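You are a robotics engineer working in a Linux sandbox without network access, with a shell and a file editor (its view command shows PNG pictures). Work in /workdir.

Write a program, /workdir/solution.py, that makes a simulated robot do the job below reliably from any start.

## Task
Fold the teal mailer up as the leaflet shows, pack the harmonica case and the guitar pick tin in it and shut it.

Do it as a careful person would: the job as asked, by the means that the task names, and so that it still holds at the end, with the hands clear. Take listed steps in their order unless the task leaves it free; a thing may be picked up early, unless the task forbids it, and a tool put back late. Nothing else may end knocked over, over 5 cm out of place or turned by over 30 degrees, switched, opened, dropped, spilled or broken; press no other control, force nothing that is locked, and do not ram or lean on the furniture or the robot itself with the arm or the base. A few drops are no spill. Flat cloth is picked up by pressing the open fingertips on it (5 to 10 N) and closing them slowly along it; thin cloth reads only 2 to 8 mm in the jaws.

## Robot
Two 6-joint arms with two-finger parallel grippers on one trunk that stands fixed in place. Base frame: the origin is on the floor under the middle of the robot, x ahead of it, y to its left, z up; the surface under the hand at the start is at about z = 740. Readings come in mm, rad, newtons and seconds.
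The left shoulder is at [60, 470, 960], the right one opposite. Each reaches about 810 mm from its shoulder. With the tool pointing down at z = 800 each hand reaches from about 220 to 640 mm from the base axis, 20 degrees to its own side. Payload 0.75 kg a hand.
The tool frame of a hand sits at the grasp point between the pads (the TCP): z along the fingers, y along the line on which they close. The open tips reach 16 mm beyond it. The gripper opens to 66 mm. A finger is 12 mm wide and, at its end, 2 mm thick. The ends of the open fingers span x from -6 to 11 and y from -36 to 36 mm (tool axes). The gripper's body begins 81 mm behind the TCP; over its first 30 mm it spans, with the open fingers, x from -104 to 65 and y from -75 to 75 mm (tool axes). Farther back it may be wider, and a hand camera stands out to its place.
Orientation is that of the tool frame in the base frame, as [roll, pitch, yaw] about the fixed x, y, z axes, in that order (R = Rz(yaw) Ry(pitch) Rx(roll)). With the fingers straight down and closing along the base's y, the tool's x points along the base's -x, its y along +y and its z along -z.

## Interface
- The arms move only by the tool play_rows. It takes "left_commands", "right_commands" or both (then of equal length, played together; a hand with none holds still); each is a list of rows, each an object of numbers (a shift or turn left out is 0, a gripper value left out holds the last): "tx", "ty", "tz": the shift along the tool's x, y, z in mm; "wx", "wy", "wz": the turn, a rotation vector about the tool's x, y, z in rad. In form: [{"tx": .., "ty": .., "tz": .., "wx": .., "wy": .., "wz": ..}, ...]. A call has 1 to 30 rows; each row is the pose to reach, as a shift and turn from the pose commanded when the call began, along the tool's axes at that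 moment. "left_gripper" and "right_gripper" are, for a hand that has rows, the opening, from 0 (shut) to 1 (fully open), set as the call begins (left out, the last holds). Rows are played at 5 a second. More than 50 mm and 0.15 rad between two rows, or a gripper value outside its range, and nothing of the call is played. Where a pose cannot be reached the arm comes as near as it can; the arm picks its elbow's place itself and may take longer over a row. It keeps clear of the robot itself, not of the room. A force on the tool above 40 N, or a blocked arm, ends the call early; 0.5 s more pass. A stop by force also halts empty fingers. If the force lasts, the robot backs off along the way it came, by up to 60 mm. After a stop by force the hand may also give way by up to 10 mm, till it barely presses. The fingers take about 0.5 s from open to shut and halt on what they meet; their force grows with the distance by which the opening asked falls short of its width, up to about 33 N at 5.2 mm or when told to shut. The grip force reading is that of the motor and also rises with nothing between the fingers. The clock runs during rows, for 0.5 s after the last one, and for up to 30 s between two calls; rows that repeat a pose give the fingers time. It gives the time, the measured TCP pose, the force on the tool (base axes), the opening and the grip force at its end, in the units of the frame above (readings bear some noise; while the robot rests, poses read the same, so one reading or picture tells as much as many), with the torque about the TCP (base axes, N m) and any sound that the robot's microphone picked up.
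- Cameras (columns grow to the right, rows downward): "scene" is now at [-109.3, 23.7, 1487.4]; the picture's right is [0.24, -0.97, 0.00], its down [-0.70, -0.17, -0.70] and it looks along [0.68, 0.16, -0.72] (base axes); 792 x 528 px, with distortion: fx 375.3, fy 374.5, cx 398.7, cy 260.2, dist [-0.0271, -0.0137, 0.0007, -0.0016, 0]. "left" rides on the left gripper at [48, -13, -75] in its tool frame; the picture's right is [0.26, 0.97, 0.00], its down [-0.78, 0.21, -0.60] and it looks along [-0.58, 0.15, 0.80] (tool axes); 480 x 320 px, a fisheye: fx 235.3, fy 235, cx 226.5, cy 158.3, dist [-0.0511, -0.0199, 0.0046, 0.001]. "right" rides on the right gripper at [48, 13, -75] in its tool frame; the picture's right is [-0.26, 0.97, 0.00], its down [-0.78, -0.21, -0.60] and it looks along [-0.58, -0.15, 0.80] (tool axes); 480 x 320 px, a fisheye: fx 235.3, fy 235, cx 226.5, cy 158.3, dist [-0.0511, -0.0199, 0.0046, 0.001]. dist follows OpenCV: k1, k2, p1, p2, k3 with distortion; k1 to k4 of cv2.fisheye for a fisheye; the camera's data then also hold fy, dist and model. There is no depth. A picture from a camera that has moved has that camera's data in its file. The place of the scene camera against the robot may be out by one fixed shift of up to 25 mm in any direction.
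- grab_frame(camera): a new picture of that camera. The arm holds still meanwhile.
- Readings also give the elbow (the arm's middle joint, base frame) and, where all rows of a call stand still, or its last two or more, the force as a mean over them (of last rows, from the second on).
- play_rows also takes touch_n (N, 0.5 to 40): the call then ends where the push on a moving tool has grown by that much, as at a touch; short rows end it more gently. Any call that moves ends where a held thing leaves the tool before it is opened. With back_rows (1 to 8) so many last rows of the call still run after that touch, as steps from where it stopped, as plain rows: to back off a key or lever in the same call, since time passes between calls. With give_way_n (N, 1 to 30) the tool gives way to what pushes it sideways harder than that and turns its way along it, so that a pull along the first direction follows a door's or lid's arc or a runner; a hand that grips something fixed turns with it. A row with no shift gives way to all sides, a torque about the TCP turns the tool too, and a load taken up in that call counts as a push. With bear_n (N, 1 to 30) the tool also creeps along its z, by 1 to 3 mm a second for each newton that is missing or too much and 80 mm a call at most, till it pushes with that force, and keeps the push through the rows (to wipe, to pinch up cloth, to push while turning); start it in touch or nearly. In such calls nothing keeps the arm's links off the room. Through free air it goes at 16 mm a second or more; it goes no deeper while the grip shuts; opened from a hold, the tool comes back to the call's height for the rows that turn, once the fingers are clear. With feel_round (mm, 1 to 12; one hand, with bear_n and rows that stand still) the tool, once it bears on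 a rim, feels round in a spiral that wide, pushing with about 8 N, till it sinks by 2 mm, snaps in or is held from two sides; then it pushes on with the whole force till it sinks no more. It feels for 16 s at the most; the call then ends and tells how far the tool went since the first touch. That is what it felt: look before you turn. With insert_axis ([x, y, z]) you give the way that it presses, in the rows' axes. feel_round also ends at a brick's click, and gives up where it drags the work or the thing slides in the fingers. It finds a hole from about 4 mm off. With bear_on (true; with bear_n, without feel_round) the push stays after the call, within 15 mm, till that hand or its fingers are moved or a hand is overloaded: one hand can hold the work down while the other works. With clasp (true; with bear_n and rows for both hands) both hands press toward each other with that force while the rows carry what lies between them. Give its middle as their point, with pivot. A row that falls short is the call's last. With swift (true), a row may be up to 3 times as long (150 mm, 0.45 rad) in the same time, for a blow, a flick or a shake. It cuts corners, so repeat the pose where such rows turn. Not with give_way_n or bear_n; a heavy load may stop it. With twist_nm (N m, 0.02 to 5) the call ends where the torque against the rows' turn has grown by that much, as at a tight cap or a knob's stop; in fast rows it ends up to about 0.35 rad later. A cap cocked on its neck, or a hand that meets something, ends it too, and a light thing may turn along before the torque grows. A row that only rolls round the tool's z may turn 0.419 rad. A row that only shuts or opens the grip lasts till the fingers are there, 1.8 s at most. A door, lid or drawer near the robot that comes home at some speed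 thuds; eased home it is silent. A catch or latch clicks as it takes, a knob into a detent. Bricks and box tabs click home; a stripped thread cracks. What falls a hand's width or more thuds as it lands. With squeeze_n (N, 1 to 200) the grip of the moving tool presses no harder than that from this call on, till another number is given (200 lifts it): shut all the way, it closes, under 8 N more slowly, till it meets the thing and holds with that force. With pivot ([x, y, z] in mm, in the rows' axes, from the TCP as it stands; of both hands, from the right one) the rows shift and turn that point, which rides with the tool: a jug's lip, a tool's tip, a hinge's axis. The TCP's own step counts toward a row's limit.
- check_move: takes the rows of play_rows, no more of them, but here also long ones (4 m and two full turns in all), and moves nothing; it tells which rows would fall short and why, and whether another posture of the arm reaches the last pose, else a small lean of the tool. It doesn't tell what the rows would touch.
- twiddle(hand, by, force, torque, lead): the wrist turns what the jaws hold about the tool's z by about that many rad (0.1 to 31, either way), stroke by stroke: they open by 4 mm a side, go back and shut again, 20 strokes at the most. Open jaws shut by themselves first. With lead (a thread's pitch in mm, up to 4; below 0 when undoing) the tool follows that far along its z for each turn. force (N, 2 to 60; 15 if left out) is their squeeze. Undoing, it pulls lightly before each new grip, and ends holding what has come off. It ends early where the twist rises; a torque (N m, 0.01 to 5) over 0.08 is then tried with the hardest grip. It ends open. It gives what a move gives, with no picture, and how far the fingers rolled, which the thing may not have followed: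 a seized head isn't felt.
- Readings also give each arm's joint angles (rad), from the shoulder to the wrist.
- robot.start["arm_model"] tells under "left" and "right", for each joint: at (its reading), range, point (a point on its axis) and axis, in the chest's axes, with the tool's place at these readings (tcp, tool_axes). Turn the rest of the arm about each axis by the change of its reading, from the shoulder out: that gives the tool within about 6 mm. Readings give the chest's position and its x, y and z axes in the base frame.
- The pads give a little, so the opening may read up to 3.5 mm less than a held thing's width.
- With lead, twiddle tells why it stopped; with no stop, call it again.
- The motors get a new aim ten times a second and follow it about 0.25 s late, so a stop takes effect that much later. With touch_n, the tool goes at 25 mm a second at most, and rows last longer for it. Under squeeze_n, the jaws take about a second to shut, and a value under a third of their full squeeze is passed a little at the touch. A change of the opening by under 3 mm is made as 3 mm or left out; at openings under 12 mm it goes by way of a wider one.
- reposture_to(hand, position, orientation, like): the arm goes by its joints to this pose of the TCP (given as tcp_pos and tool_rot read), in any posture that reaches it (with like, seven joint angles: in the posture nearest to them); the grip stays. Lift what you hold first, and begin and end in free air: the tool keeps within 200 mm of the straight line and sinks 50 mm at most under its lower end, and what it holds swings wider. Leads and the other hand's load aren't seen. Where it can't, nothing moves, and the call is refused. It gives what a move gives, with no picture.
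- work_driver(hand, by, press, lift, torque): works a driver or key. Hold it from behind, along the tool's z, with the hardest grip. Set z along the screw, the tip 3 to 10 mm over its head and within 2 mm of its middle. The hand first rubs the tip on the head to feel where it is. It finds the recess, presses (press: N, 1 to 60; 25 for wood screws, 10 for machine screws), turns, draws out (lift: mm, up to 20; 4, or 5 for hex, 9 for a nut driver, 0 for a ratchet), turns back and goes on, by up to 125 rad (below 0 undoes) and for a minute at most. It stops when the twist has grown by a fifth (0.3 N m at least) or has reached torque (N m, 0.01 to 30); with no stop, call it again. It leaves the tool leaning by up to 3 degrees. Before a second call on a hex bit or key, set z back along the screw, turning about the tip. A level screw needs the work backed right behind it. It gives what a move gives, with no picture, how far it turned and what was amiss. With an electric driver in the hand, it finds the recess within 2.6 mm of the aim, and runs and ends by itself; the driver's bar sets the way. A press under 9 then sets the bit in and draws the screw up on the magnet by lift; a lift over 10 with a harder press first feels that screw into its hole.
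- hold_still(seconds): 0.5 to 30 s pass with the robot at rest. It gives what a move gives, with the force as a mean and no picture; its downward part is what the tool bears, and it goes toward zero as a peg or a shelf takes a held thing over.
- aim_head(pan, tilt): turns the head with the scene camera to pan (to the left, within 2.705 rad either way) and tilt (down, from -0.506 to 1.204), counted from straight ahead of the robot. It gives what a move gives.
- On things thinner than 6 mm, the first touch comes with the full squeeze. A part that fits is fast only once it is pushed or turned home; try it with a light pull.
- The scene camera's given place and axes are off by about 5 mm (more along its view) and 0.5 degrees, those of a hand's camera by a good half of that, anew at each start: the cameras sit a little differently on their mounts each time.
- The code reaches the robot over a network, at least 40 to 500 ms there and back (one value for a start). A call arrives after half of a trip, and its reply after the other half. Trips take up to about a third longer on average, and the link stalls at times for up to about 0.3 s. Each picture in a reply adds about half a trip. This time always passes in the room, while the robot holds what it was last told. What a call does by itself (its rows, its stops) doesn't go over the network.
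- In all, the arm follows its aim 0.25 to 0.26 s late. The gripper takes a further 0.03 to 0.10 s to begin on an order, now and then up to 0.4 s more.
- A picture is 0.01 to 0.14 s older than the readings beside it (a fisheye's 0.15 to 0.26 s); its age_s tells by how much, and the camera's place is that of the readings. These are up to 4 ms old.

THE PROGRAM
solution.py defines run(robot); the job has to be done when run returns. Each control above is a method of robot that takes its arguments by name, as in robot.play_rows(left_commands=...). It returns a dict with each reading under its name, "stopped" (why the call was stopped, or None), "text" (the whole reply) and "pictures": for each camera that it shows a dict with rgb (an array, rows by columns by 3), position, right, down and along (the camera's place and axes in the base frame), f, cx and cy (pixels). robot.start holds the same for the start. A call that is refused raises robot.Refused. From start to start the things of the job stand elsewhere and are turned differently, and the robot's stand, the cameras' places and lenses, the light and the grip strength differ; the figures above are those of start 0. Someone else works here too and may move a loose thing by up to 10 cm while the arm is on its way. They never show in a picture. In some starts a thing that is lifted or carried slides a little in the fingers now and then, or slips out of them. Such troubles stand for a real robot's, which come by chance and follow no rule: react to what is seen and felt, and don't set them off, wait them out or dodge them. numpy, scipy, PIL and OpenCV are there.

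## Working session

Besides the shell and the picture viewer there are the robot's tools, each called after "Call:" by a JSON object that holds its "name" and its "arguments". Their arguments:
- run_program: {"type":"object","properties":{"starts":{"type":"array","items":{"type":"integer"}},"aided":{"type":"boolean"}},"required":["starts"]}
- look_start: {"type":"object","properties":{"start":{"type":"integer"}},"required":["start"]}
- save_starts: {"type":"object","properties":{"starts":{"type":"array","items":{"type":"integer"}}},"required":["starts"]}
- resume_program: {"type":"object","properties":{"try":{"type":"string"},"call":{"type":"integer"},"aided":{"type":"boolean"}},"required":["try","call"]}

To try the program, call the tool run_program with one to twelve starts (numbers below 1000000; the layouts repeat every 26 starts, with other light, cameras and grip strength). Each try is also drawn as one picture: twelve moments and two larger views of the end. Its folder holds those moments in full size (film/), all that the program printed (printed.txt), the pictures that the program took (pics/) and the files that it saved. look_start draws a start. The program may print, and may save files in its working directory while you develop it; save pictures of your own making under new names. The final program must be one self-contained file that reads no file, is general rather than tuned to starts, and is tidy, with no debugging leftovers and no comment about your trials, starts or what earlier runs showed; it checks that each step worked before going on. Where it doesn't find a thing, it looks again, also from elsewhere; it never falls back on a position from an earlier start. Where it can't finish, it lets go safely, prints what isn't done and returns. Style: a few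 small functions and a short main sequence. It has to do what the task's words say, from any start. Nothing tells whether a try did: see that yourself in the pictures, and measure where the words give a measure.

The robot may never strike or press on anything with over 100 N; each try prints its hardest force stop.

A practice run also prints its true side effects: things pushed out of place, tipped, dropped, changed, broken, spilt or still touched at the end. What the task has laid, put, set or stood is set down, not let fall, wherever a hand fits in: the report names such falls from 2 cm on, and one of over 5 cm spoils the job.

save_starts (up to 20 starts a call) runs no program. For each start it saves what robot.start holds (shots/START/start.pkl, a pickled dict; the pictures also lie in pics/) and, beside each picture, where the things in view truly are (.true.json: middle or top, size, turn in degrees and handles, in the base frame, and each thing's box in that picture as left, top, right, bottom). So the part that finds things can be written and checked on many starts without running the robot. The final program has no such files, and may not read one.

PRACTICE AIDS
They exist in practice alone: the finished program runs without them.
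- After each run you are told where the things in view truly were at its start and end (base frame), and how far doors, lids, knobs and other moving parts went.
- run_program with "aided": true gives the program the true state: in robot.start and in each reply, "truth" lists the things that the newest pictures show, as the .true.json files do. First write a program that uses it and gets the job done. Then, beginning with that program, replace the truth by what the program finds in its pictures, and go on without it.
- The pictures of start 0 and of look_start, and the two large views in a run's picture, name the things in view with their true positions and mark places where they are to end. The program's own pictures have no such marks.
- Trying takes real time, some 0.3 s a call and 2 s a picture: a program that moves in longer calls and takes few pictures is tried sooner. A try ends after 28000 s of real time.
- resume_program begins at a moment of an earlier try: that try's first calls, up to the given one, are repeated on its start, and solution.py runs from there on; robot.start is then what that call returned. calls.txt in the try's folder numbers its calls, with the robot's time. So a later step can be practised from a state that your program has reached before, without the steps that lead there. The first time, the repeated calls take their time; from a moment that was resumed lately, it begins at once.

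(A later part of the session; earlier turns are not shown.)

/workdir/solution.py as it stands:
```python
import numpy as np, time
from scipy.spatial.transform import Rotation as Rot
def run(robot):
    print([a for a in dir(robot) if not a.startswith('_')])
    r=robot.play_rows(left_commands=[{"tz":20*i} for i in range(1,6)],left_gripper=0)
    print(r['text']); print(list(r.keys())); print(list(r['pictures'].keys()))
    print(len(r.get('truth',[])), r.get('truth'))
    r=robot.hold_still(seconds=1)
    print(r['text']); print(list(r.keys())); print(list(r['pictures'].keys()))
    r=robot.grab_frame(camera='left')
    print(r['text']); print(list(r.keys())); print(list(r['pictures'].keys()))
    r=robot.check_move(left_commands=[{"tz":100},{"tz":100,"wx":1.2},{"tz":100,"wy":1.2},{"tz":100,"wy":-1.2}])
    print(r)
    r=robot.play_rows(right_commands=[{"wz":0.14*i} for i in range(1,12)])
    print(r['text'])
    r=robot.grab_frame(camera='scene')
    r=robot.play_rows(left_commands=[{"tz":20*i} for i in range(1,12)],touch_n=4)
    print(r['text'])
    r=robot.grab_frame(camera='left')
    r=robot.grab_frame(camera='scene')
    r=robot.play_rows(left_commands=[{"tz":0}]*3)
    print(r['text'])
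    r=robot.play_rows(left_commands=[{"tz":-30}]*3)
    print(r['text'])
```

View /workdir/v/a.png

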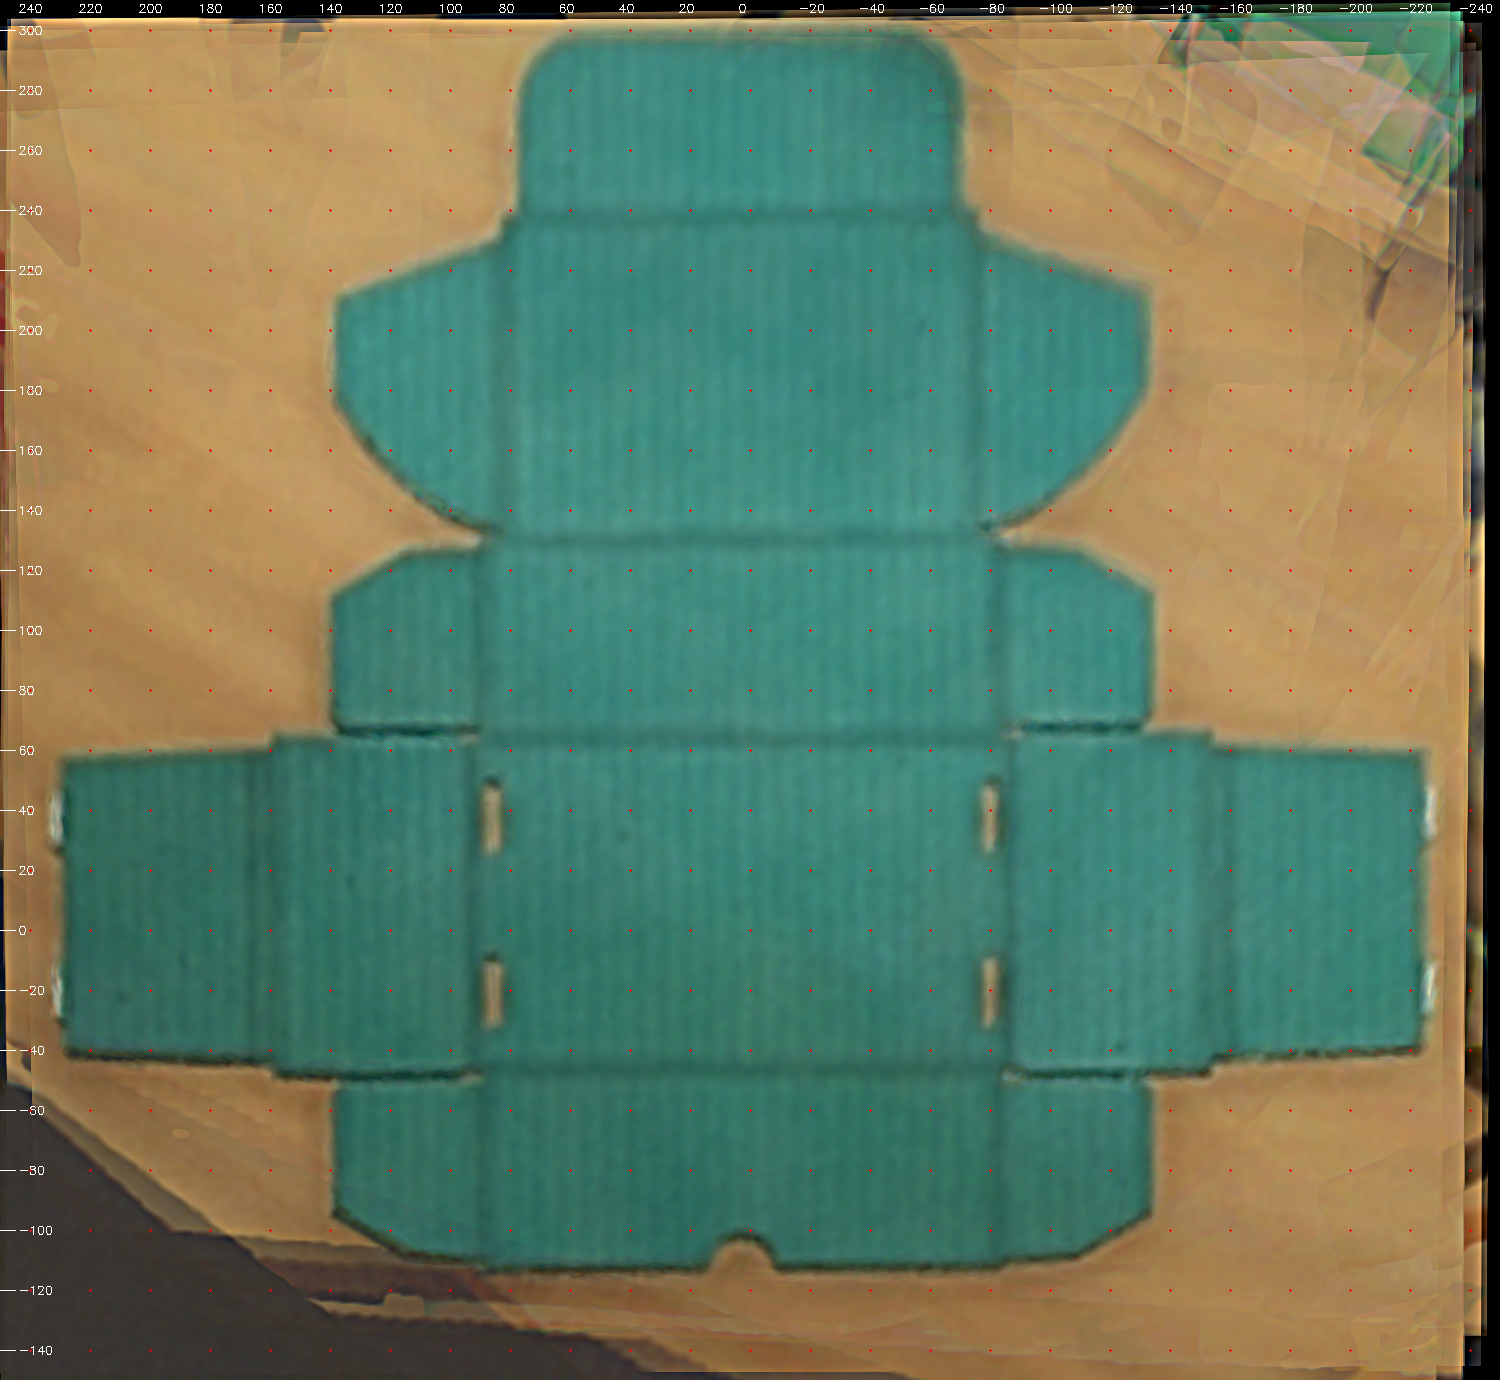

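```bash
cd /workdir; mkdir -p src exp; cat > src/kin.py <<'E'
import numpy as np
import cv2
from scipy.spatial.transform import Rotation as Rot

SIDE = {"left": 1, "right": -1}
UPPER, UPPER_BEND, FORE, HAND = 305.94, 0.1974, 300.0, 199.7
Q_LOW = np.array([-3.05, -1.81, 0.04, -3.05, -1.83, -3.05])
Q_HIGH = np.array([3.05, 1.22, 3.10, 3.05, 2.19, 3.05])
TOOL_ON_WRIST = np.array([[0.0, 0, 1], [0, 1, 0], [-1, 0, 0]])


def rx(a):
    c, s = np.cos(a), np.sin(a)
    return np.array([[1, 0, 0], [0, c, -s], [0, s, c]])


def ry(a):
    c, s = np.cos(a), np.sin(a)
    return np.array([[c, 0, s], [0, 1, 0], [-s, 0, c]])


def rz(a):
    c, s = np.cos(a), np.sin(a)
    return np.array([[c, -s, 0], [s, c, 0], [0, 0, 1]])


def pose(R=None, p=(0, 0, 0)):
    T = np.eye(4)
    if R is not None:
        T[:3, :3] = R
    T[:3, 3] = p
    return T


def inv(T):
    return pose(T[:3, :3].T, -T[:3, :3].T @ T[:3, 3])


def apply(T, P):
    return np.asarray(P, float) @ T[:3, :3].T + T[:3, 3]


def unit(v):
    v = np.asarray(v, float)
    return v / np.linalg.norm(v)


def rotvec(R):
    return Rot.from_matrix(R).as_rotvec()


def turn(w):
    return cv2.Rodrigues(np.asarray(w, float))[0]


def blend(A, B, t):
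    return pose(A[:3, :3] @ turn(t * rotvec(A[:3, :3].T @ B[:3, :3])), A[:3, 3] + t * (B[:3, 3] - A[:3, 3]))


def forward(s, q, links=False):
    shoulder = np.array([60.0, 470.0 * s, 960.0])
    R = rz(-s * q[0])
    elbow = shoulder + R @ [UPPER * np.sin(q[1] + UPPER_BEND), 0, UPPER * np.cos(q[1] + UPPER_BEND)]
    R = R @ ry(q[1] + q[2] - np.pi / 2)
    wrist = elbow + FORE * R[:, 0]
    R = R @ rx(-s * q[3]) @ ry(q[4]) @ rx(-s * q[5])
    T = pose(R @ TOOL_ON_WRIST, wrist + HAND * R[:, 0])
    return (T, shoulder, elbow, wrist) if links else T


def inverse(s, T, near=None):
    d = T[:3, 3] - HAND * T[:3, 2] - [60.0, 470.0 * s, 960.0]
    reach = np.linalg.norm(d)
    if not 120 < reach < UPPER + FORE - 1:
        return None
    azimuth = np.arctan2(d[1], d[0])
    lean = np.arctan2(np.hypot(d[0], d[1]), d[2]) - np.arccos((UPPER**2 + reach**2 - FORE**2) / (2 * UPPER * reach))
    bend = np.pi - np.arccos((UPPER**2 + FORE**2 - reach**2) / (2 * UPPER * FORE))
    M = (rz(azimuth) @ ry(lean + bend - np.pi / 2)).T @ T[:3, :3] @ TOOL_ON_WRIST.T
    best = None
    for flip in (1, -1):
        pitch = flip * np.arccos(np.clip(M[0, 0], -1, 1))
        roll = np.arctan2(flip * M[1, 0], -flip * M[2, 0])
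        spin = np.arctan2(flip * M[0, 1], flip * M[0, 2])
        q = np.array([-s * azimuth, lean - UPPER_BEND, bend + UPPER_BEND, -s * roll, pitch, -s * spin])
        if near is None:
            return q
        if best is None or np.abs(q - near).sum() < np.abs(best - near).sum():
            best = q
    return best

E
cat > src/arm0.py <<'E'
import pickle, json
LOG=[]
class Bot:
    def __init__(self, robot):
        self.robot=robot; self.read=robot.start
        self.cmd={h:self.measured(h) for h in SIDE}
    def measured(self,h):
        return pose(Rot.from_euler('xyz',self.read[h+'_tool_rot']).as_matrix(),self.read[h+'_tcp_pos'])
    def q(self,h):
        return np.delete(np.array(self.read[h+'_joint angles'],float),2)
    def play(self,paths,grip={},**kw):
        n=max(len(p) for p in paths.values())
        paths={h:list(p)+[p[-1]]*(n-len(p)) for h,p in paths.items()}
        for i in range(0,n,30):
            a=dict(kw)
            for h,p in paths.items():
                rows=[]
                for T in p[i:i+30]:
                    D=inv(self.cmd[h])@T
                    rows.append(dict(zip(('tx','ty','tz','wx','wy','wz'),map(float,np.r_[D[:3,3],rotvec(D[:3,:3])]))))
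                a[h+'_commands']=rows
                if h in grip: a[h+'_gripper']=float(grip[h])
            r=self.robot.play_rows(**a); self.read=r
            for h,p in paths.items(): self.cmd[h]=p[i:i+30][-1]
            LOG.append(dict(cmd={h:self.cmd[h].copy() for h in SIDE},moved=list(paths),read={k:v for k,v in r.items() if k not in('pictures','truth')}))
            ex=[l for l in r['text'].split('\n') if not l.startswith(('left_','right_','chest','head','time_s','left joints','right joints'))]
            if r['stopped'] or ex: print('  !!',r['time_s'],r['stopped'],ex)
        return r
    def line(self,h,goals,step=30,rstep=0.12):
        out=[];A=self.cmd[h]
        for B in goals:
            n=int(np.ceil(max(np.linalg.norm(B[:3,3]-A[:3,3])/step,np.linalg.norm(rotvec(A[:3,:3].T@B[:3,:3]))/rstep,1e-3)))
            out+=[blend(A,B,(i+1)/n) for i in range(n)];A=B
        return out
    def jline(self,h,B):
        s=SIDE[h];a=inverse(s,self.cmd[h],self.q(h));b=inverse(s,B,a)
        for n in range(1,200):
            P=[forward(s,a+(b-a)*i/n) for i in range(n+1)]
            if all(np.linalg.norm(x[:3,3]-y[:3,3])<40 and np.linalg.norm(rotvec(x[:3,:3].T@y[:3,:3]))<0.13 for x,y in zip(P,P[1:])): return P[1:]
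    def go(self,h,*goals,grip=None,step=30,**kw):
        return self.play({h:self.line(h,goals,step)},{} if grip is None else {h:grip},**kw)
    def pic(self,c):
        r=self.robot.grab_frame(camera=c);self.truth=r.get('truth')
        LOG.append(dict(pic=c,data=r['pictures'][c],truth=self.truth,cmd={h:self.cmd[h].copy() for h in SIDE},read={k:v for k,v in self.read.items() if k not in('pictures','truth')}))
        return r['pictures'][c]
def frame(z,x,p):
    z=unit(z);x=unit(np.array(x,float)-z*np.dot(x,z));return pose(np.c_[x,np.cross(z,x),z],p)
def dump(): pickle.dump(LOG,open('log.pkl','wb'))
E
cat > exp/e1.py <<'E'
def run(robot):
    b=Bot(robot);rng=np.random.default_rng(1)
    m=[t for t in robot.start['truth'] if t['name']=='teal mailer'][0];c=np.array(m['centre'])
    LOG.append(dict(start={k:v for k,v in robot.start.items() if k!='pictures'}))
    park={h:frame([0,0,-1],[-1,0,0],[330,430*s,1030]) for h,s in SIDE.items()}
    b.play({h:b.jline(h,park[h]) for h in SIDE})
    body=np.array([[x,y,z] for x in(-104,65) for y in (-75,75) for z in(-81,-111)]+[[0,y,16] for y in(-36,36)])
    for h,s in SIDE.items():
        k=0
        while k<22:
            p=c+[rng.uniform(-60,120),s*rng.uniform(-60,200),rng.uniform(70,170)]
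            R=turn(np.r_[rng.normal(0,0.4,2),0])@rz(rng.uniform(-2,2)-s*0.8)@frame([0,0,-1],[-1,0,0],p)[:3,:3]
            T=pose(R,p);q=inverse(s,T)
            if q is None or (q<Q_LOW+.2).any() or (q>Q_HIGH-.2).any() or q[4]<0.3 or q[2]<0.6 or abs(q[3])>1.4: continue
            B=apply(T,body)
            if B[:,2].min()<790 or B[:,0].min()<230 or B[:,0].max()>600: continue
            cam=apply(T,[48,0,-75]);d=R@unit([-0.15,0,1]);hit=cam+d*(741-cam[2])/d[2]
            if np.linalg.norm(hit-c-[20,0,0])>110: continue
            P=b.jline(h,T)
            if min(apply(X,body)[:,2].min() for X in P)<780: continue
            b.play({h:P+[T]*2});b.pic(h);k+=1
        b.play({h:b.jline(h,park[h])})
    b.pic('scene')
    dump()
E
cat > mk <<'E'
#!/bin/bash
cd /workdir; cat "$@" > solution.py; python3 -m py_compile solution.py
E
chmod +x mk; ./mk src/kin.py src/arm0.py exp/e1.py
python3 - <<'E'
exec(open('/workdir/src/kin.py').read())
import pickle
for k in (0,4):
  st=pickle.load(open(f'/workdir/shots/{k}/start.pkl','rb'))
  for h,s in SIDE.items():
    m=st['arm_model'][h];q=np.delete(m['at'],2);T=forward(s,q)
    print(T[:3,3].round(1),m['tcp'],np.abs(T[:3,:3].T-m['tool_axes']).max(),np.abs(inverse(s,T)-q).max())
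E
```

```text
[ 317.8  154.4 1028.2] [317.6, 154.7, 68.2] 0.0007976717697288156 2.220446049250313e-16
[ 371.2 -190.2 1027.2] [371.0, -190.5, 67.2] 0.0008906686736629595 2.220446049250313e-16
[ 355.   416.5 1049.6] [354.6, 416.5, 89.5] 0.0008697766952189129 6.661338147750939e-16
[286.6   9.8 944.2] [286.6, 9.4, -15.6] 0.000792577706753869 6.661338147750939e-16
```

Call:
{"name": "run_program", "arguments": {"starts": [0,5], "aided": true}}

```text
start 0: the program ran to its end; ended at 252 s after 101 calls; force stops 0; side effects: none; picture: runs/004_start0/film.png
truly, at the start (base frame, mm): teal mailer middle [358.0, 16.0, 741.0], turned -89.0 degrees; harmonica case middle [367.0, 301.0, 751.0], turned -97.0 degrees; teal mailer inside top [362.0, 16.0, 743.0], turned -89.0 degrees; guitar pick tin middle [395.0, -320.0, 749.0], turned -50.0 degrees; teal mailer right inner wall middle [362.0, -176.0, 741.0], turned to 0.0 degrees (shut 90.0, open 0.0); teal mailer right wall top middle [361.0, -141.0, 741.0], turned to 0.0 degrees (shut 90.0, open 0.0); teal mailer left wall top middle [355.0, 173.0, 741.0], turned to 0.0 degrees (shut 90.0, open 0.0); teal mailer left outer wall middle [356.0, 137.0, 741.0], turned to -0.0 degrees (shut 90.0, open 0.0); teal mailer left front ear middle [271.0, 123.0, 741.0], turned to -0.0 degrees (shut 90.0, open 0.0); teal mailer left inner wall middle [354.0, 208.0, 741.0], turned to 0.0 degrees (shut 90.0, open 0.0); teal mailer right outer wall middle [361.0, -105.0, 741.0], turned to -0.0 degrees (shut 90.0, open 0.0); teal mailer right back ear middle [445.0, -91.0, 741.0], turned to 0.0 degrees (shut 90.0, open 0.0); teal mailer left back ear middle [441.0, 127.0, 741.0], turned to 0.0 degrees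 (shut 90.0, open 0.0); teal mailer right front ear middle [275.0, -94.0, 741.0], turned to -0.0 degrees (shut 90.0, open 0.0); teal mailer front wall middle [272.0, 14.0, 741.0], turned to 0.0 degrees (shut 90.0, open 0.0); teal mailer back wall middle [445.0, 18.0, 741.0], turned to -0.0 degrees (shut 90.0, open 0.0)
truly, at the end (base frame, mm): teal mailer middle [358.0, 16.0, 741.0], turned -89.0 degrees; harmonica case middle [367.0, 301.0, 751.0], turned -97.0 degrees; teal mailer inside top [362.0, 16.0, 743.0], turned -89.0 degrees; guitar pick tin middle [395.0, -320.0, 749.0], turned -50.0 degrees; teal mailer right inner wall middle [362.0, -176.0, 741.0], turned to 0.0 degrees (shut 90.0, open 0.0); teal mailer left inner wall middle [354.0, 208.0, 741.0], turned to 0.0 degrees (shut 90.0, open 0.0); teal mailer right wall top middle [361.0, -141.0, 741.0], turned to 0.0 degrees (shut 90.0, open 0.0); teal mailer left wall top middle [355.0, 173.0, 741.0], turned to 0.0 degrees (shut 90.0, open 0.0); blue shorts middle [596.0, 561.0, 766.0], its own corners (two of the hem, then the upper outer ends) [[521.0, 592.0, 741.0], [697.0, 593.0, 741.0], [585.0, 557.0, 761.0], [577.0, 587.0, 768.0]], the middle of its top edge [526.0, 604.0, 765.0], 21% lying open; linen napkin middle [642.0, -558.0, 757.0], its own corners [[665.0, -545.0, 741.0], [677.0, -643.0, 743.0], [698.0, -638.0, 761.0], [660.0, -426.0, 741.0]], 28% lying open; teal mailer left outer wall middle [356.0, 137.0, 741.0], turned to -0.0 degrees (shut 90.0, open 0.0); teal mailer right outer wall middle [361.0, -105.0, 741.0], turned to -0.0 degrees (shut 90.0, open 0.0); teal mailer left front ear middle [271.0, 123.0, 741.0], turned to -0.0 degrees (shut 90.0, open 0.0); teal mailer right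 back ear middle [445.0, -91.0, 741.0], turned to 0.0 degrees (shut 90.0, open 0.0); teal mailer right front ear middle [275.0, -94.0, 741.0], turned to -0.0 degrees (shut 90.0, open 0.0); teal mailer left back ear middle [441.0, 127.0, 741.0], turned to 0.0 degrees (shut 90.0, open 0.0)
truly, parts that move: teal mailer right inner wall turns from 90 (shut) to 0 (open) degrees: 0 at the start, 0 to 0 on the way, 0 at the end; teal mailer right wall top turns from 90 (shut) to 0 (open) degrees: 0 at the start, 0 to 0 on the way, 0 at the end; teal mailer left wall top turns from 90 (shut) to 0 (open) degrees: 0 at the start, 0 to 0 on the way, 0 at the end; teal mailer left outer wall turns from 90 (shut) to 0 (open) degrees: -0 at the start, -0 to -0 on the way, -0 at the end; teal mailer left front ear turns from 90 (shut) to 0 (open) degrees: -0 at the start, -0 to -0 on the way, -0 at the end; teal mailer left inner wall turns from 90 (shut) to 0 (open) degrees: 0 at the start, 0 to 0 on the way, 0 at the end; teal mailer right outer wall turns from 90 (shut) to 0 (open) degrees: -0 at the start, -0 to -0 on the way, -0 at the end; teal mailer right back ear turns from 90 (shut) to 0 (open) degrees: 0 at the start, 0 to 0 on the way, 0 at the end
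  !! 184.0 None ['right hand out of reach, approached as far as the arm can: row 17 (row 17: joint 6 at its end (1 is at the shoulder); short by 2.0 mm and 0.052 rad)']
  !! 251.9 None ['right hand out of reach, approached as far as the arm can: row 11 (row 11: joint 4 at its end (1 is at the shoulder); short by 11.0 mm and 0.052 rad)']

start 5: the program ran to its end; ended at 219 s after 96 calls; force stops 0; side effects: none; picture: runs/004_start5/film.png
truly, at the start (base frame, mm): teal mailer middle [342.0, 0.0, 741.0], turned -85.0 degrees; harmonica case middle [300.0, 343.0, 751.0], turned -178.0 degrees; teal mailer inside top [346.0, 1.0, 743.0], turned -85.0 degrees; guitar pick tin middle [305.0, -315.0, 749.0], turned 169.0 degrees; teal mailer right outer wall middle [351.0, -120.0, 741.0], turned to -0.0 degrees (shut 90.0, open 0.0); teal mailer right wall top middle [354.0, -156.0, 741.0], turned to 0.0 degrees (shut 90.0, open 0.0); teal mailer right front ear middle [266.0, -115.0, 741.0], turned to -0.0 degrees (shut 90.0, open 0.0); teal mailer right inner wall middle [357.0, -191.0, 741.0], turned to 0.0 degrees (shut 90.0, open 0.0); teal mailer right back ear middle [435.0, -101.0, 741.0], turned to 0.0 degrees (shut 90.0, open 0.0); teal mailer left front ear middle [248.0, 102.0, 741.0], turned to -0.0 degrees (shut 90.0, open 0.0); teal mailer front wall middle [256.0, -7.0, 741.0], turned to 0.0 degrees (shut 90.0, open 0.0); teal mailer left outer wall middle [332.0, 121.0, 741.0], turned to -0.0 degrees (shut 90.0, open 0.0); teal mailer left wall top middle [329.0, 157.0, 741.0], turned to 0.0 degrees (shut 90.0, open 0.0); teal mailer back wall middle [428.0, 7.0, 741.0], turned to -0.0 degrees (shut 90.0, open 0.0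); teal mailer left inner wall middle [326.0, 192.0, 741.0], turned to 0.0 degrees (shut 90.0, open 0.0); teal mailer right lid wing middle [521.0, -86.0, 741.0], turned to 0.0 degrees (shut 90.0, open 0.0)
truly, at the end (base frame, mm): teal mailer middle [342.0, 0.0, 741.0], turned -85.0 degrees; harmonica case middle [300.0, 343.0, 751.0], turned -178.0 degrees; teal mailer inside top [346.0, 1.0, 743.0], turned -85.0 degrees; guitar pick tin middle [305.0, -315.0, 749.0], turned 169.0 degrees; blue shorts middle [504.0, 632.0, 766.0], its own corners (two of the hem, then the upper outer ends) [[427.0, 659.0, 741.0], [603.0, 670.0, 741.0], [493.0, 627.0, 761.0], [483.0, 657.0, 768.0]], the middle of its top edge [432.0, 671.0, 765.0], 21% lying open; teal mailer right inner wall middle [357.0, -191.0, 741.0], turned to 0.0 degrees (shut 90.0, open 0.0); teal mailer left inner wall middle [326.0, 192.0, 741.0], turned to 0.0 degrees (shut 90.0, open 0.0); teal mailer right wall top middle [354.0, -156.0, 741.0], turned to 0.0 degrees (shut 90.0, open 0.0); teal mailer left wall top middle [329.0, 157.0, 741.0], turned to 0.0 degrees (shut 90.0, open 0.0); linen napkin middle [618.0, -482.0, 757.0], its own corners [[640.0, -467.0, 741.0], [658.0, -564.0, 743.0], [679.0, -558.0, 761.0], [628.0, -349.0, 741.0]], 28% lying open; teal mailer right outer wall middle [351.0, -120.0, 741.0], turned to -0.0 degrees (shut 90.0, open 0.0); teal mailer left outer wall middle [332.0, 121.0, 741.0], turned to -0.0 degrees (shut 90.0, open 0.0); teal mailer right front ear middle [266.0, -115.0, 741.0], turned to -0.0 degrees (shut 90.0, open 0.0); teal mailer left back ear middle [418.0, 116.0, 741.0], turned to 0.0 degrees (shut 90.0, open 0.0); teal mailer left front ear middle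 [248.0, 102.0, 741.0], turned to -0.0 degrees (shut 90.0, open 0.0); teal mailer right back ear middle [435.0, -101.0, 741.0], turned to 0.0 degrees (shut 90.0, open 0.0)
truly, parts that move: teal mailer right outer wall turns from 90 (shut) to 0 (open) degrees: -0 at the start, -0 to -0 on the way, -0 at the end; teal mailer right wall top turns from 90 (shut) to 0 (open) degrees: 0 at the start, 0 to 0 on the way, 0 at the end; teal mailer right front ear turns from 90 (shut) to 0 (open) degrees: -0 at the start, -0 to -0 on the way, -0 at the end; teal mailer right inner wall turns from 90 (shut) to 0 (open) degrees: 0 at the start, 0 to 0 on the way, 0 at the end; teal mailer right back ear turns from 90 (shut) to 0 (open) degrees: 0 at the start, 0 to 0 on the way, 0 at the end; teal mailer left front ear turns from 90 (shut) to 0 (open) degrees: -0 at the start, -0 to -0 on the way, -0 at the end; teal mailer front wall turns from 90 (shut) to 0 (open) degrees: 0 at the start, 0 to 0 on the way, 0 at the end; teal mailer left outer wall turns from 90 (shut) to 0 (open) degrees: -0 at the start, -0 to -0 on the way, -0 at the end
```

```bash
cd /workdir; ls runs/004_start0; cat > an1.py <<'E'
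exec(open('src/kin.py').read())
import pickle,sys
np.set_printoptions(suppress=True,linewidth=200,precision=1)
L=pickle.load(open(sys.argv[1]+'/log.pkl','rb'))
prev={}
for e in L[1:]:
    if 'pic' in e: continue
    for h in e['moved']:
        s=SIDE[h];r=e['read'];q=np.delete(r[h+'_joint angles'],2);qc=inverse(s,e['cmd'][h],q)
        T=pose(Rot.from_euler('xyz',r[h+'_tool_rot']).as_matrix(),r[h+'_tcp_pos'])
        if h in prev: print(h[0],''.join('+' if x>0.03 else '-' if x<-0.03 else '0' for x in qc-prev[h]),((q-qc)*1000).round().astype(int),T[:3,3]-e['cmd'][h][:3,3],np.array(r[h+'_contact_force']),(forward(s,q)[:3,3]-T[:3,3]))
        prev[h]=qc
E
python3 an1.py runs/004_start0 | awk 'NR<=16 || (NR>26 && NR<38)';echo; python3 an1.py runs/004_start5 | head -10
python3 -c "
from PIL import Image
import glob
f=sorted(glob.glob('runs/004_start0/pics/0*_left.png'))[1:7]+sorted(glob.glob('runs/004_start5/pics/0*_right.png'))[1:4]
W=Image.new('RGB',(1440,960))
for i,x in enumerate(f): W.paste(Image.open(x),(i%3*480,i//3*320))
W.save('v/a.png')"
```

```text
calls.txt
film
film.png
log.pkl
pics
printed.txt
solution.py
l ++--++ [  2   3 -17   0  15   1] [-0.9 -0.7  3.2] [-5.5  6.3 -0.1] [ 0.3 -0.2 -0. ]
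l +-++-+ [ 0 25  2 -3 -2 -4] [ -0.4   2.  -14. ] [ 6.9 -7.8  0.1] [-0.4 -0.2 -0.6]
l --++-- [  1  20 -11   0   8   3] [-0.2 -1.1 -5.2] [ 4.  -2.7 -1.8] [ 0.2 -0.5 -0.1]
l ++--++ [ 0 -3  2  1  3 -1] [-0.9  0.6  1.2] [-4.8  7.7 -0.5] [ 0.3 -0.3  0.1]
l --++-- [ 5 20 -6 -1 -5  3] [-1.2 -0.9 -6.8] [ 3.2 -2.2 -2.9] [ 0.4 -0.4 -0.3]
l ++--++ [-2 -7 12  2 -6 -3] [0.2 0.9 1.3] [-6.   6.4 -0.8] [-0.  -0.  -0.5]
l --++-- [ 0 19 -7 -1  3  6] [-1.  -0.4 -5.6] [ 4.9 -1.8 -2.2] [ 1.   0.2 -0.4]
l ++--+- [0 1 0 7 1 0] [-0.5 -1.1  0.9] [-5.4  3.3  1.4] [-0.   0.1 -0.6]
l +----+ [ 1 33 -1  2  5 -6] [ -3.3   2.7 -18.1] [ 2.6 -2.1 -2.2] [-0.1 -0.5 -0.1]
l --++-- [ 1 18 -9 -5  9  6] [-1.8 -0.7 -5.5] [ 4.2 -2.2 -1.4] [ 0.9  0.3 -0.4]
l ++-+-+ [ 0 -8  9 -5  1 -6] [-0.6  1.8  1.9] [-2.6  4.6  0.1] [ 0.2 -0.4 -0.1]
l -0-+-- [ 1 -1  3 -1  4  7] [-0.6  0.6  0.1] [-3.3  3.2 -1.1] [ 0.4 -0.8 -0.2]
l ++--++ [-4  0 -8 -1  6 -1] [2.6 1.5 2.4] [-4.6  6.8 -1.1] [-0.  -0.3 -0. ]
l 000000 [-4  0 -9 -2  6 -1] [2.6 1.5 2.4] [-5.4  7.5 -0.9] [ 0.2 -0.3  0.3]
l --+--+ [ 5 28 -9  1  9  2] [ -3.6   0.3 -13. ] [ 4.6 -5.9 -2.8] [-0.5 -0.3 -0.6]
l 0+-0++ [  3   4 -12  -2   7  -2] [-0.3 -1.3  1.5] [-5.1  6.4 -0.2] [ 0.1  0.  -0.3]
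r +0+-++ [ -2  -3 -12   1  -3   1] [3.1 3.4 5. ] [0.4 0.2 1.5] [0.3 0.4 0.1]
r 0+-0+- [ -3   5 -11  -5   6  -2] [ 2.5 -0.6  1.3] [-3.7 -6.3  0.3] [ 0.4 -0.1 -0.9]
r -+-0-- [  0   3 -11  -2  13   0] [-0.1 -0.2  1.6] [-4.8 -5.8 -0.5] [ 0.4 -0.5 -0.3]
r +-+0++ [ -2  32 -16  -4   4  -5] [  1.1  -1.2 -12.5] [ 6.2  7.5 -0.5] [ 0.5  0.1 -0.5]
r --+--- [  0  27 -16  -2   4   6] [  1.3   0.8 -10.5] [ 3.4  3.1 -2.9] [0.8 0.2 0.4]
r +----- [-3 26  1  2  2 -2] [ -0.2  -2.5 -13.4] [-0.1  1.5 -2.3] [ 0.4  0.6 -0.1]
r ++-+0- [-2  0  3 -4 -1 -6] [ 0.2 -0.8  0.6] [-1.8 -5.1  1.2] [ 0.3  0.3 -0.9]
r ++-+0- [-3 -1 -5 -1 -4 -9] [ 1.8 -0.8  1.9] [-2.3 -5.3  0.5] [0.4 0.2 0.1]
r -0---+ [ 3  6 -1 -1  8  3] [-0.4  1.8 -3.5] [-2.2 -4.6 -0.7] [-0.3  0.5 -0.1]
r -0---+ [  2  23 -52   2 -31   9] [0.  3.4 3. ] [-4.2 -5.8 -0.2] [ 0.3 -0.  -0.5]
r --++++ [  0  30 -18  -9 -11   8] [ -0.3  -0.6 -11.9] [ 3.   2.1 -1.2] [ 0.8  0.2 -0.2]

l ++--++ [ 3 -4  2  4  2  2] [-2.5 -1.   1.3] [-5.5  7.5 -0.2] [ 0.3 -0.1  0.1]
l +-++-+ [ -2  34 -17  -2   9  -5] [  0.9   1.7 -13.5] [ 6.1 -8.3  0.5] [-0.1 -0.4 -0.6]
l ++0--- [-2  2 -8  2 12 -2] [-0.2  0.8  1.8] [-5.3  6.1  0. ] [ 0.3  0.1 -0.6]
l -+-+-+ [  0   7 -17  -3  10   1] [ 0.9 -0.3  0.8] [ 1.  -1.2 -0.1] [ 0.3 -0.  -0.2]
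l +0-++- [ -1   8 -19   0  14   6] [1.1 0.4 1.4] [-6.2  6.9  0.6] [-0.1 -0.6 -0.2]
l --++-- [ 1 18 -4  1  4  3] [-1.8 -0.8 -5.9] [ 4.8 -1.2 -2.2] [0.8 0.3 0. ]
l ++--+- [ 0 -7  8  5  0  4] [-1.5 -0.7  2.9] [-6.1  3.7  0.6] [ 0.3  0.5 -0.6]
l +---0+ [-3 32 -1  7  7 -6] [ -2.6   3.3 -17.2] [ 1.6 -1.1 -2.2] [ 0.1  0.  -0.5]
l --++-- [  3  18 -10   0   7   1] [-1.4 -1.7 -5.2] [ 3.1 -2.3 -2.1] [ 0.7 -0.2 -0. ]
l ++-+-+ [ 0 -5  4  3 -3 -5] [-1.2  0.7  1.5] [-2.8  5.1  0. ] [ 0.1  0.2 -0.5]
```

View /workdir/v/a.png

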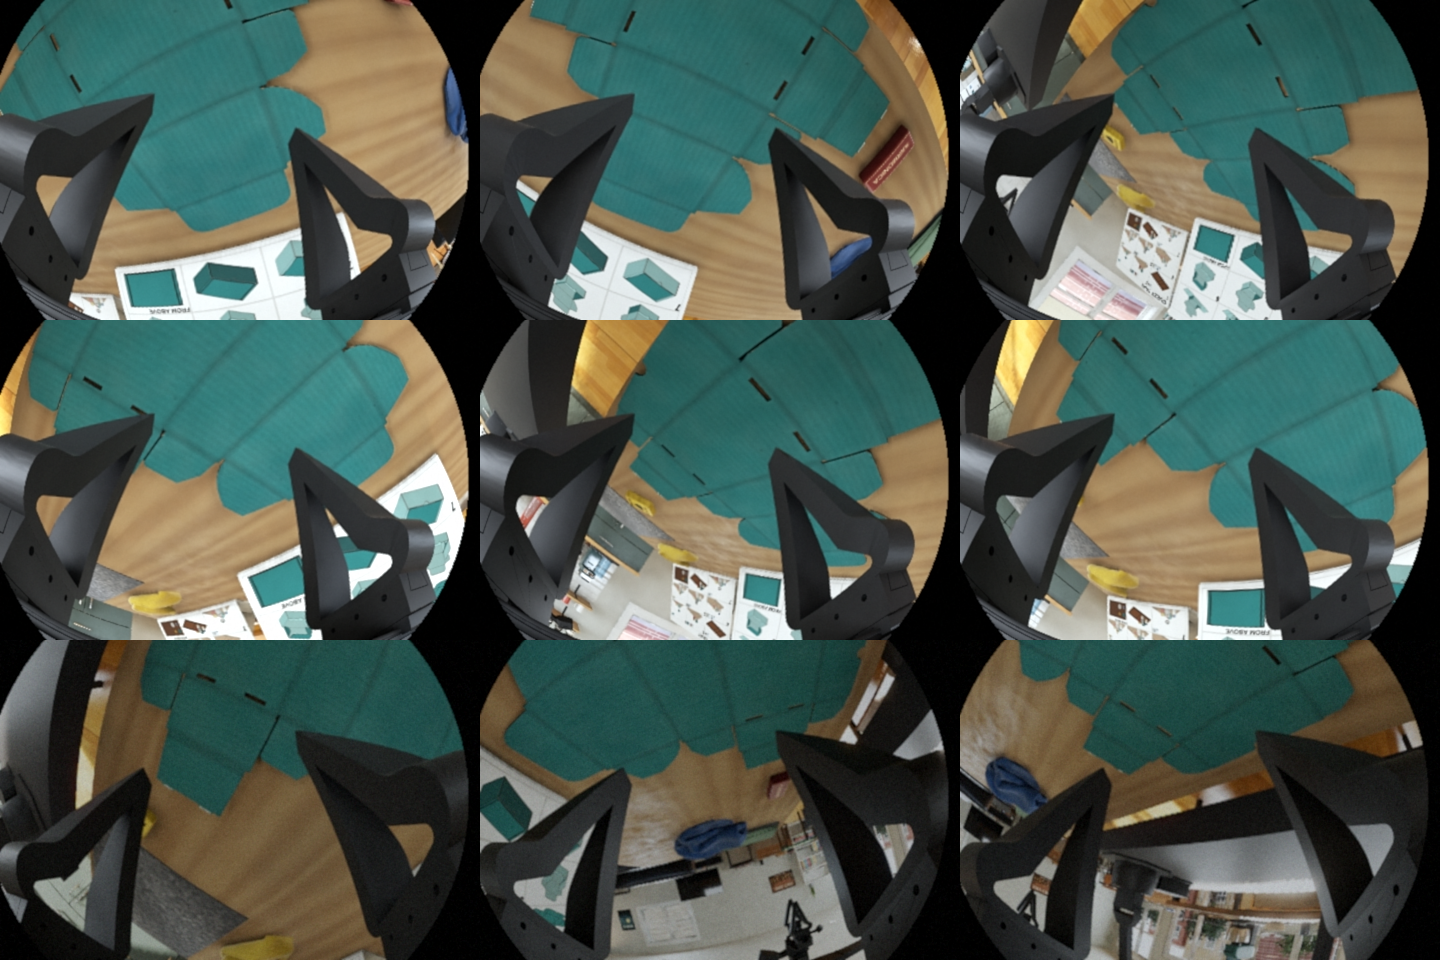

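```bash
cd /workdir; cat > flat.py <<'E'
exec(open('/workdir/src/kin.py').read())
import pickle,sys
from scipy.ndimage import map_coordinates
from scipy.optimize import least_squares
np.set_printoptions(suppress=True,linewidth=200,precision=1)
def proj(p,C):
    x,y,z=C[...,0],C[...,1],C[...,2];k=p['dist']
    if p['model']=='fisheye':
        r=np.hypot(x,y);t=np.arctan2(r,z);td=t*(1+k[0]*t**2+k[1]*t**4+k[2]*t**6+k[3]*t**8);s=td/np.maximum(r,1e-9);a,b=x*s,y*s
    else:
        x=x/z;y=y/z;r2=x*x+y*y;f=1+k[0]*r2+k[1]*r2**2+k[4]*r2**3
        a=x*f+2*k[2]*x*y+k[3]*(r2+2*x*x);b=y*f+k[2]*(r2+2*y*y)+2*k[3]*x*y
    return np.stack([p['f']*a+p['cx'],p['fy']*b+p['cy']],-1)
def campose(p):
    U,_,V=np.linalg.svd(np.c_[p['right'],p['down'],p['along']]);return pose(U@V,p['position'])
half=[(-118,11),(-118,85),(-115,110),(-101,133),(-57.5,133),None,(-55.5,135),(-55.5,153.3),None,(-52,155),(-49,224),(49,224),(52,155),None,(55.5,153.3),(55.5,135),None,(57.5,133),(101,133),(115,110),(117,88),None,(126,86),(140,109),(165,132),(200,132),(218,79),None,(225,72.5),(264,72.5),(277,67),(282,55),(282,0),None,
 (17,84),(17,79),(41,79),(41,84),(17,84),None,(-41,84),(-41,79),(-17,79),(-17,84),(-41,84)]
def samples(half,d=4):
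    P=[];N=[];I=[]
    for i,(a,b) in enumerate(zip(half,half[1:])):
        if a is None or b is None: continue
        a=np.array(a,float);b=np.array(b,float);L=np.linalg.norm(b-a);n=max(1,int(L/d));t=(b-a)/L
        for j in range(n):
            p=a+(b-a)*(j+.5)/n
            for s in (1,-1): P.append([p[0],s*p[1],1.5]);N.append([-t[1],s*t[0],0]);I.append(i)
    return np.array(P),np.array(N),np.array(I)
MP,MN,MI=samples(half)
def chroma(p):
    f=cv2.GaussianBlur(p['rgb'].astype(np.float32),(0,0),0.7);return (f[...,1]+f[...,2])/2-f[...,0],f
def fit(p,T,ranges=(30,20,12,8,5,3,3)):
    "T: model->camera"
    c,f=chroma(p);H,W=c.shape;rel=c/(f.sum(-1)/3+8)
    for rg in ranges:
        q=proj(p,apply(T,MP));t=proj(p,apply(T,MP+np.cross(MN,[0,0,1])))-q;o=proj(p,apply(T,MP+MN))-q
        n=np.c_[-t[:,1],t[:,0]];n/=np.linalg.norm(n,axis=1)[:,None];n*=np.sign((n*o).sum(1))[:,None]
        s=np.arange(-rg-3,rg+3.1,.5);X=q[:,None]+n[:,None]*s[:,None]
        v=map_coordinates(c,[X[...,1],X[...,0]],order=1,cval=np.nan);r=map_coordinates(rel,[X[...,1],X[...,0]],order=1,cval=np.nan)
        g=v[:,4:-8]-v[:,8:-4];ok=(r[:,:-12]>0.35)&(r[:,12:]<-0.15)
        sl=MI>=len(half)-11;ok[sl]=(r[sl,:-12]>0.35)&(r[sl,10:-2]<0.2)&(rg<=5)
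        g=np.nan_to_num(np.where(ok,g,0))*np.exp(-.5*(s[6:-6]/(rg*.8))**2);j=g.argmax(1);good=g.max(1)>8
        d=np.zeros(len(q))
        for i in np.where(good)[0]:
            w=v[i,j[i]:j[i]+13];lev=w[0]*.5+min(0,w[-1])*0.25;k=np.argmax(w<lev)
            if k==0: good[i]=False;continue
            d[i]=s[j[i]+k-1]+.5*(w[k-1]-lev)/(w[k-1]-w[k])
        tgt=(q+n*d[:,None])[good];nn=n[good];PP=MP[good]
        def res(x): return ((proj(p,apply(pose(turn(x[:3]),x[3:])@T,PP))-tgt)*nn).sum(1)
        if good.sum()<20: return None
        o=least_squares(res,np.zeros(6),loss='cauchy',f_scale=max(.5,rg/6),x_scale=[.01]*3+[1]*3,max_nfev=15);T=pose(turn(o.x[:3]),o.x[3:])@T
    return T,o.fun,good,tgt,nn
def load(run):
    L=pickle.load(open(run+'/log.pkl','rb'));m=[t for t in L[0]['start']['truth'] if t['name']=='teal mailer'][0]
    return L,pose(rz(np.radians(m['yaw']+90)),m['centre'][:2]+[741.5])
if __name__=='__main__':
  for run in sys.argv[1:]:
    L,B=load(run);out=[];ims=[]
    for e in L:
        if e.get('pic') not in SIDE: continue
        p=e['data'];h=e['pic'];C=campose(p);o=fit(p,inv(C)@B)
        if o is None: continue
        T,r,good,tgt,nn=o;Ct=B@inv(T);rd=e['read'];M=pose(Rot.from_euler('xyz',rd[h+'_tool_rot']).as_matrix(),rd[h+'_tcp_pos']);Mt=Ct@inv(C)@M
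        out.append(dict(h=h,T=T,M=M,Mt=Mt,C=C,q=np.delete(rd[h+'_joint angles'],2),good=good,tgt=tgt,nn=nn,r=r,p=p,cmd=e['cmd'][h]))
        if len(out)%3==0: print(h[0],good.sum(),'%.2f'%np.median(np.abs(r)),'dp',Mt[:3,3]-M[:3,3],'dR base',np.degrees(rotvec(Mt[:3,:3]@M[:3,:3].T)),'tool',np.degrees(rotvec(M[:3,:3].T@Mt[:3,:3])))
        im=cv2.resize(p['rgb'],None,fx=1.5,fy=1.5)
        for x in proj(p,apply(T,MP)): cv2.circle(im,tuple(((x+.5)*1.5-.5).round().astype(int)),1,(255,0,0),-1)
        ims.append(im)
    pickle.dump(out,open(run+'/fits.pkl','wb'))
    cv2.imwrite('v/a.png',np.vstack([np.hstack(ims[1:3]),np.hstack(ims[-4:-2])])[...,::-1])
E
time python3 flat.py runs/004_start5 runs/004_start0
```

```text
l 170 0.33 dp [7.4 7.6 0.4] dR base [ 1.3 -1.1  1.6] tool [-1.7  0.8 -1.4]
l 232 0.29 dp [-5.4 -1.3 -2.7] dR base [ 2.1  2.5 -0.7] tool [ 1.2  2.3 -2.2]
l 255 0.28 dp [-2.1  0.4 -0.9] dR base [ 2.2  1.7 -0. ] tool [ 2.5 -0.3 -1.1]
l 203 0.33 dp [ 2.9  1.7 -1.5] dR base [ 1.5 -0.5  1.1] tool [ 0.1  1.8 -0.6]
l 205 0.31 dp [ 8.  -1.1 -3.7] dR base [ 2.1 -1.   2.1] tool [ 0.   2.4 -2.1]
l 191 0.47 dp [ 4.7 -1.2 -0.5] dR base [ 1.8 -2.   1.5] tool [ 0.6 -2.7 -1.2]
l 142 0.38 dp [ 7.1  2.2 -5.6] dR base [ 2.3 -1.3  1.6] tool [-2.2  1.5 -1.6]
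r 202 0.25 dp [4.5 0.6 0.3] dR base [-0.3  2.5 -0.6] tool [-1.7  0.   2. ]
r 240 0.37 dp [ 8.  -3.2 -2.1] dR base [-0.3  2.3 -1.3] tool [1.5 0.2 2.2]
r 193 0.38 dp [ 7.9 -4.4 -1.3] dR base [-0.4  1.  -2.2] tool [1.2 0.1 2.1]
r 219 0.28 dp [ 5.4 -1.2 -1.7] dR base [-0.8  0.8 -1.9] tool [-0.2  1.3  1.8]
r 151 0.24 dp [ 6.8 -1.6 -3.1] dR base [-0.4  1.  -1.8] tool [0.5 0.8 1.9]
r 176 0.30 dp [ 6.6 -0.5 -0.5] dR base [-1.   1.8 -1.8] tool [ 1.7 -0.   2.2]
r 205 0.31 dp [ 6.1 -1.5  0.1] dR base [-1.7  0.5 -2. ] tool [1.  1.3 2.1]
l 259 0.35 dp [1.7 3.8 3.3] dR base [-0.5 -0.1  0.7] tool [-0.  -0.7 -0.5]
l 192 0.38 dp [4.3 3.3 6.8] dR base [-1.2  0.6  0.2] tool [ 1.2 -0.7 -0.1]
l 205 0.43 dp [0.4 1.8 4.9] dR base [-1.5 -0.3  0.2] tool [ 0.9 -1.3 -0.1]
l 195 0.35 dp [-3.7 -0.2  5.4] dR base [1.  0.6 0.7] tool [-1.1  0.6 -0.5]
l 283 0.44 dp [ 1.3 -1.7  7.6] dR base [-0.4  0.   0.4] tool [ 0.5 -0.  -0.3]
l 211 0.40 dp [-3.1  1.3  6.5] dR base [0.3 0.8 0.5] tool [ 0.7 -0.4 -0.4]
l 193 0.46 dp [-0.4  0.1  6.2] dR base [-0.7 -0.2  0.6] tool [ 0.7  0.3 -0.5]
r 199 0.43 dp [-0.8 -3.6 -0.6] dR base [-1.2 -1.1 -0.1] tool [ 0.4 -1.6 -0. ]
r 214 0.45 dp [ 0.2 -3.4  0.1] dR base [-1.6 -1.2 -0.5] tool [ 0.7 -1.8  0.7]
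r 226 0.31 dp [ 2.4 -2.   2. ] dR base [-0.5 -1.4 -0.1] tool [ 0.1 -1.4 -0. ]
r 193 0.39 dp [-1.   4.3 -1.7] dR base [-0.5  0.1 -0.2] tool [-0.4  0.3  0.3]
r 170 0.21 dp [ 3.7 -0.4 -0.7] dR base [-1.3 -0.  -0.8] tool [ 1.1 -1.1  0.4]
r 212 0.36 dp [ 7.9 -0.4  1. ] dR base [-0.6 -0.8 -0. ] tool [ 1.   0.1 -0. ]
r 252 0.32 dp [ 4.7  0.3 -2. ] dR base [-0.7 -0.5 -0. ] tool [ 0.6  0.5 -0.1]
real	0m5.937s
user	0m5.456s
sys	0m0.415s
```

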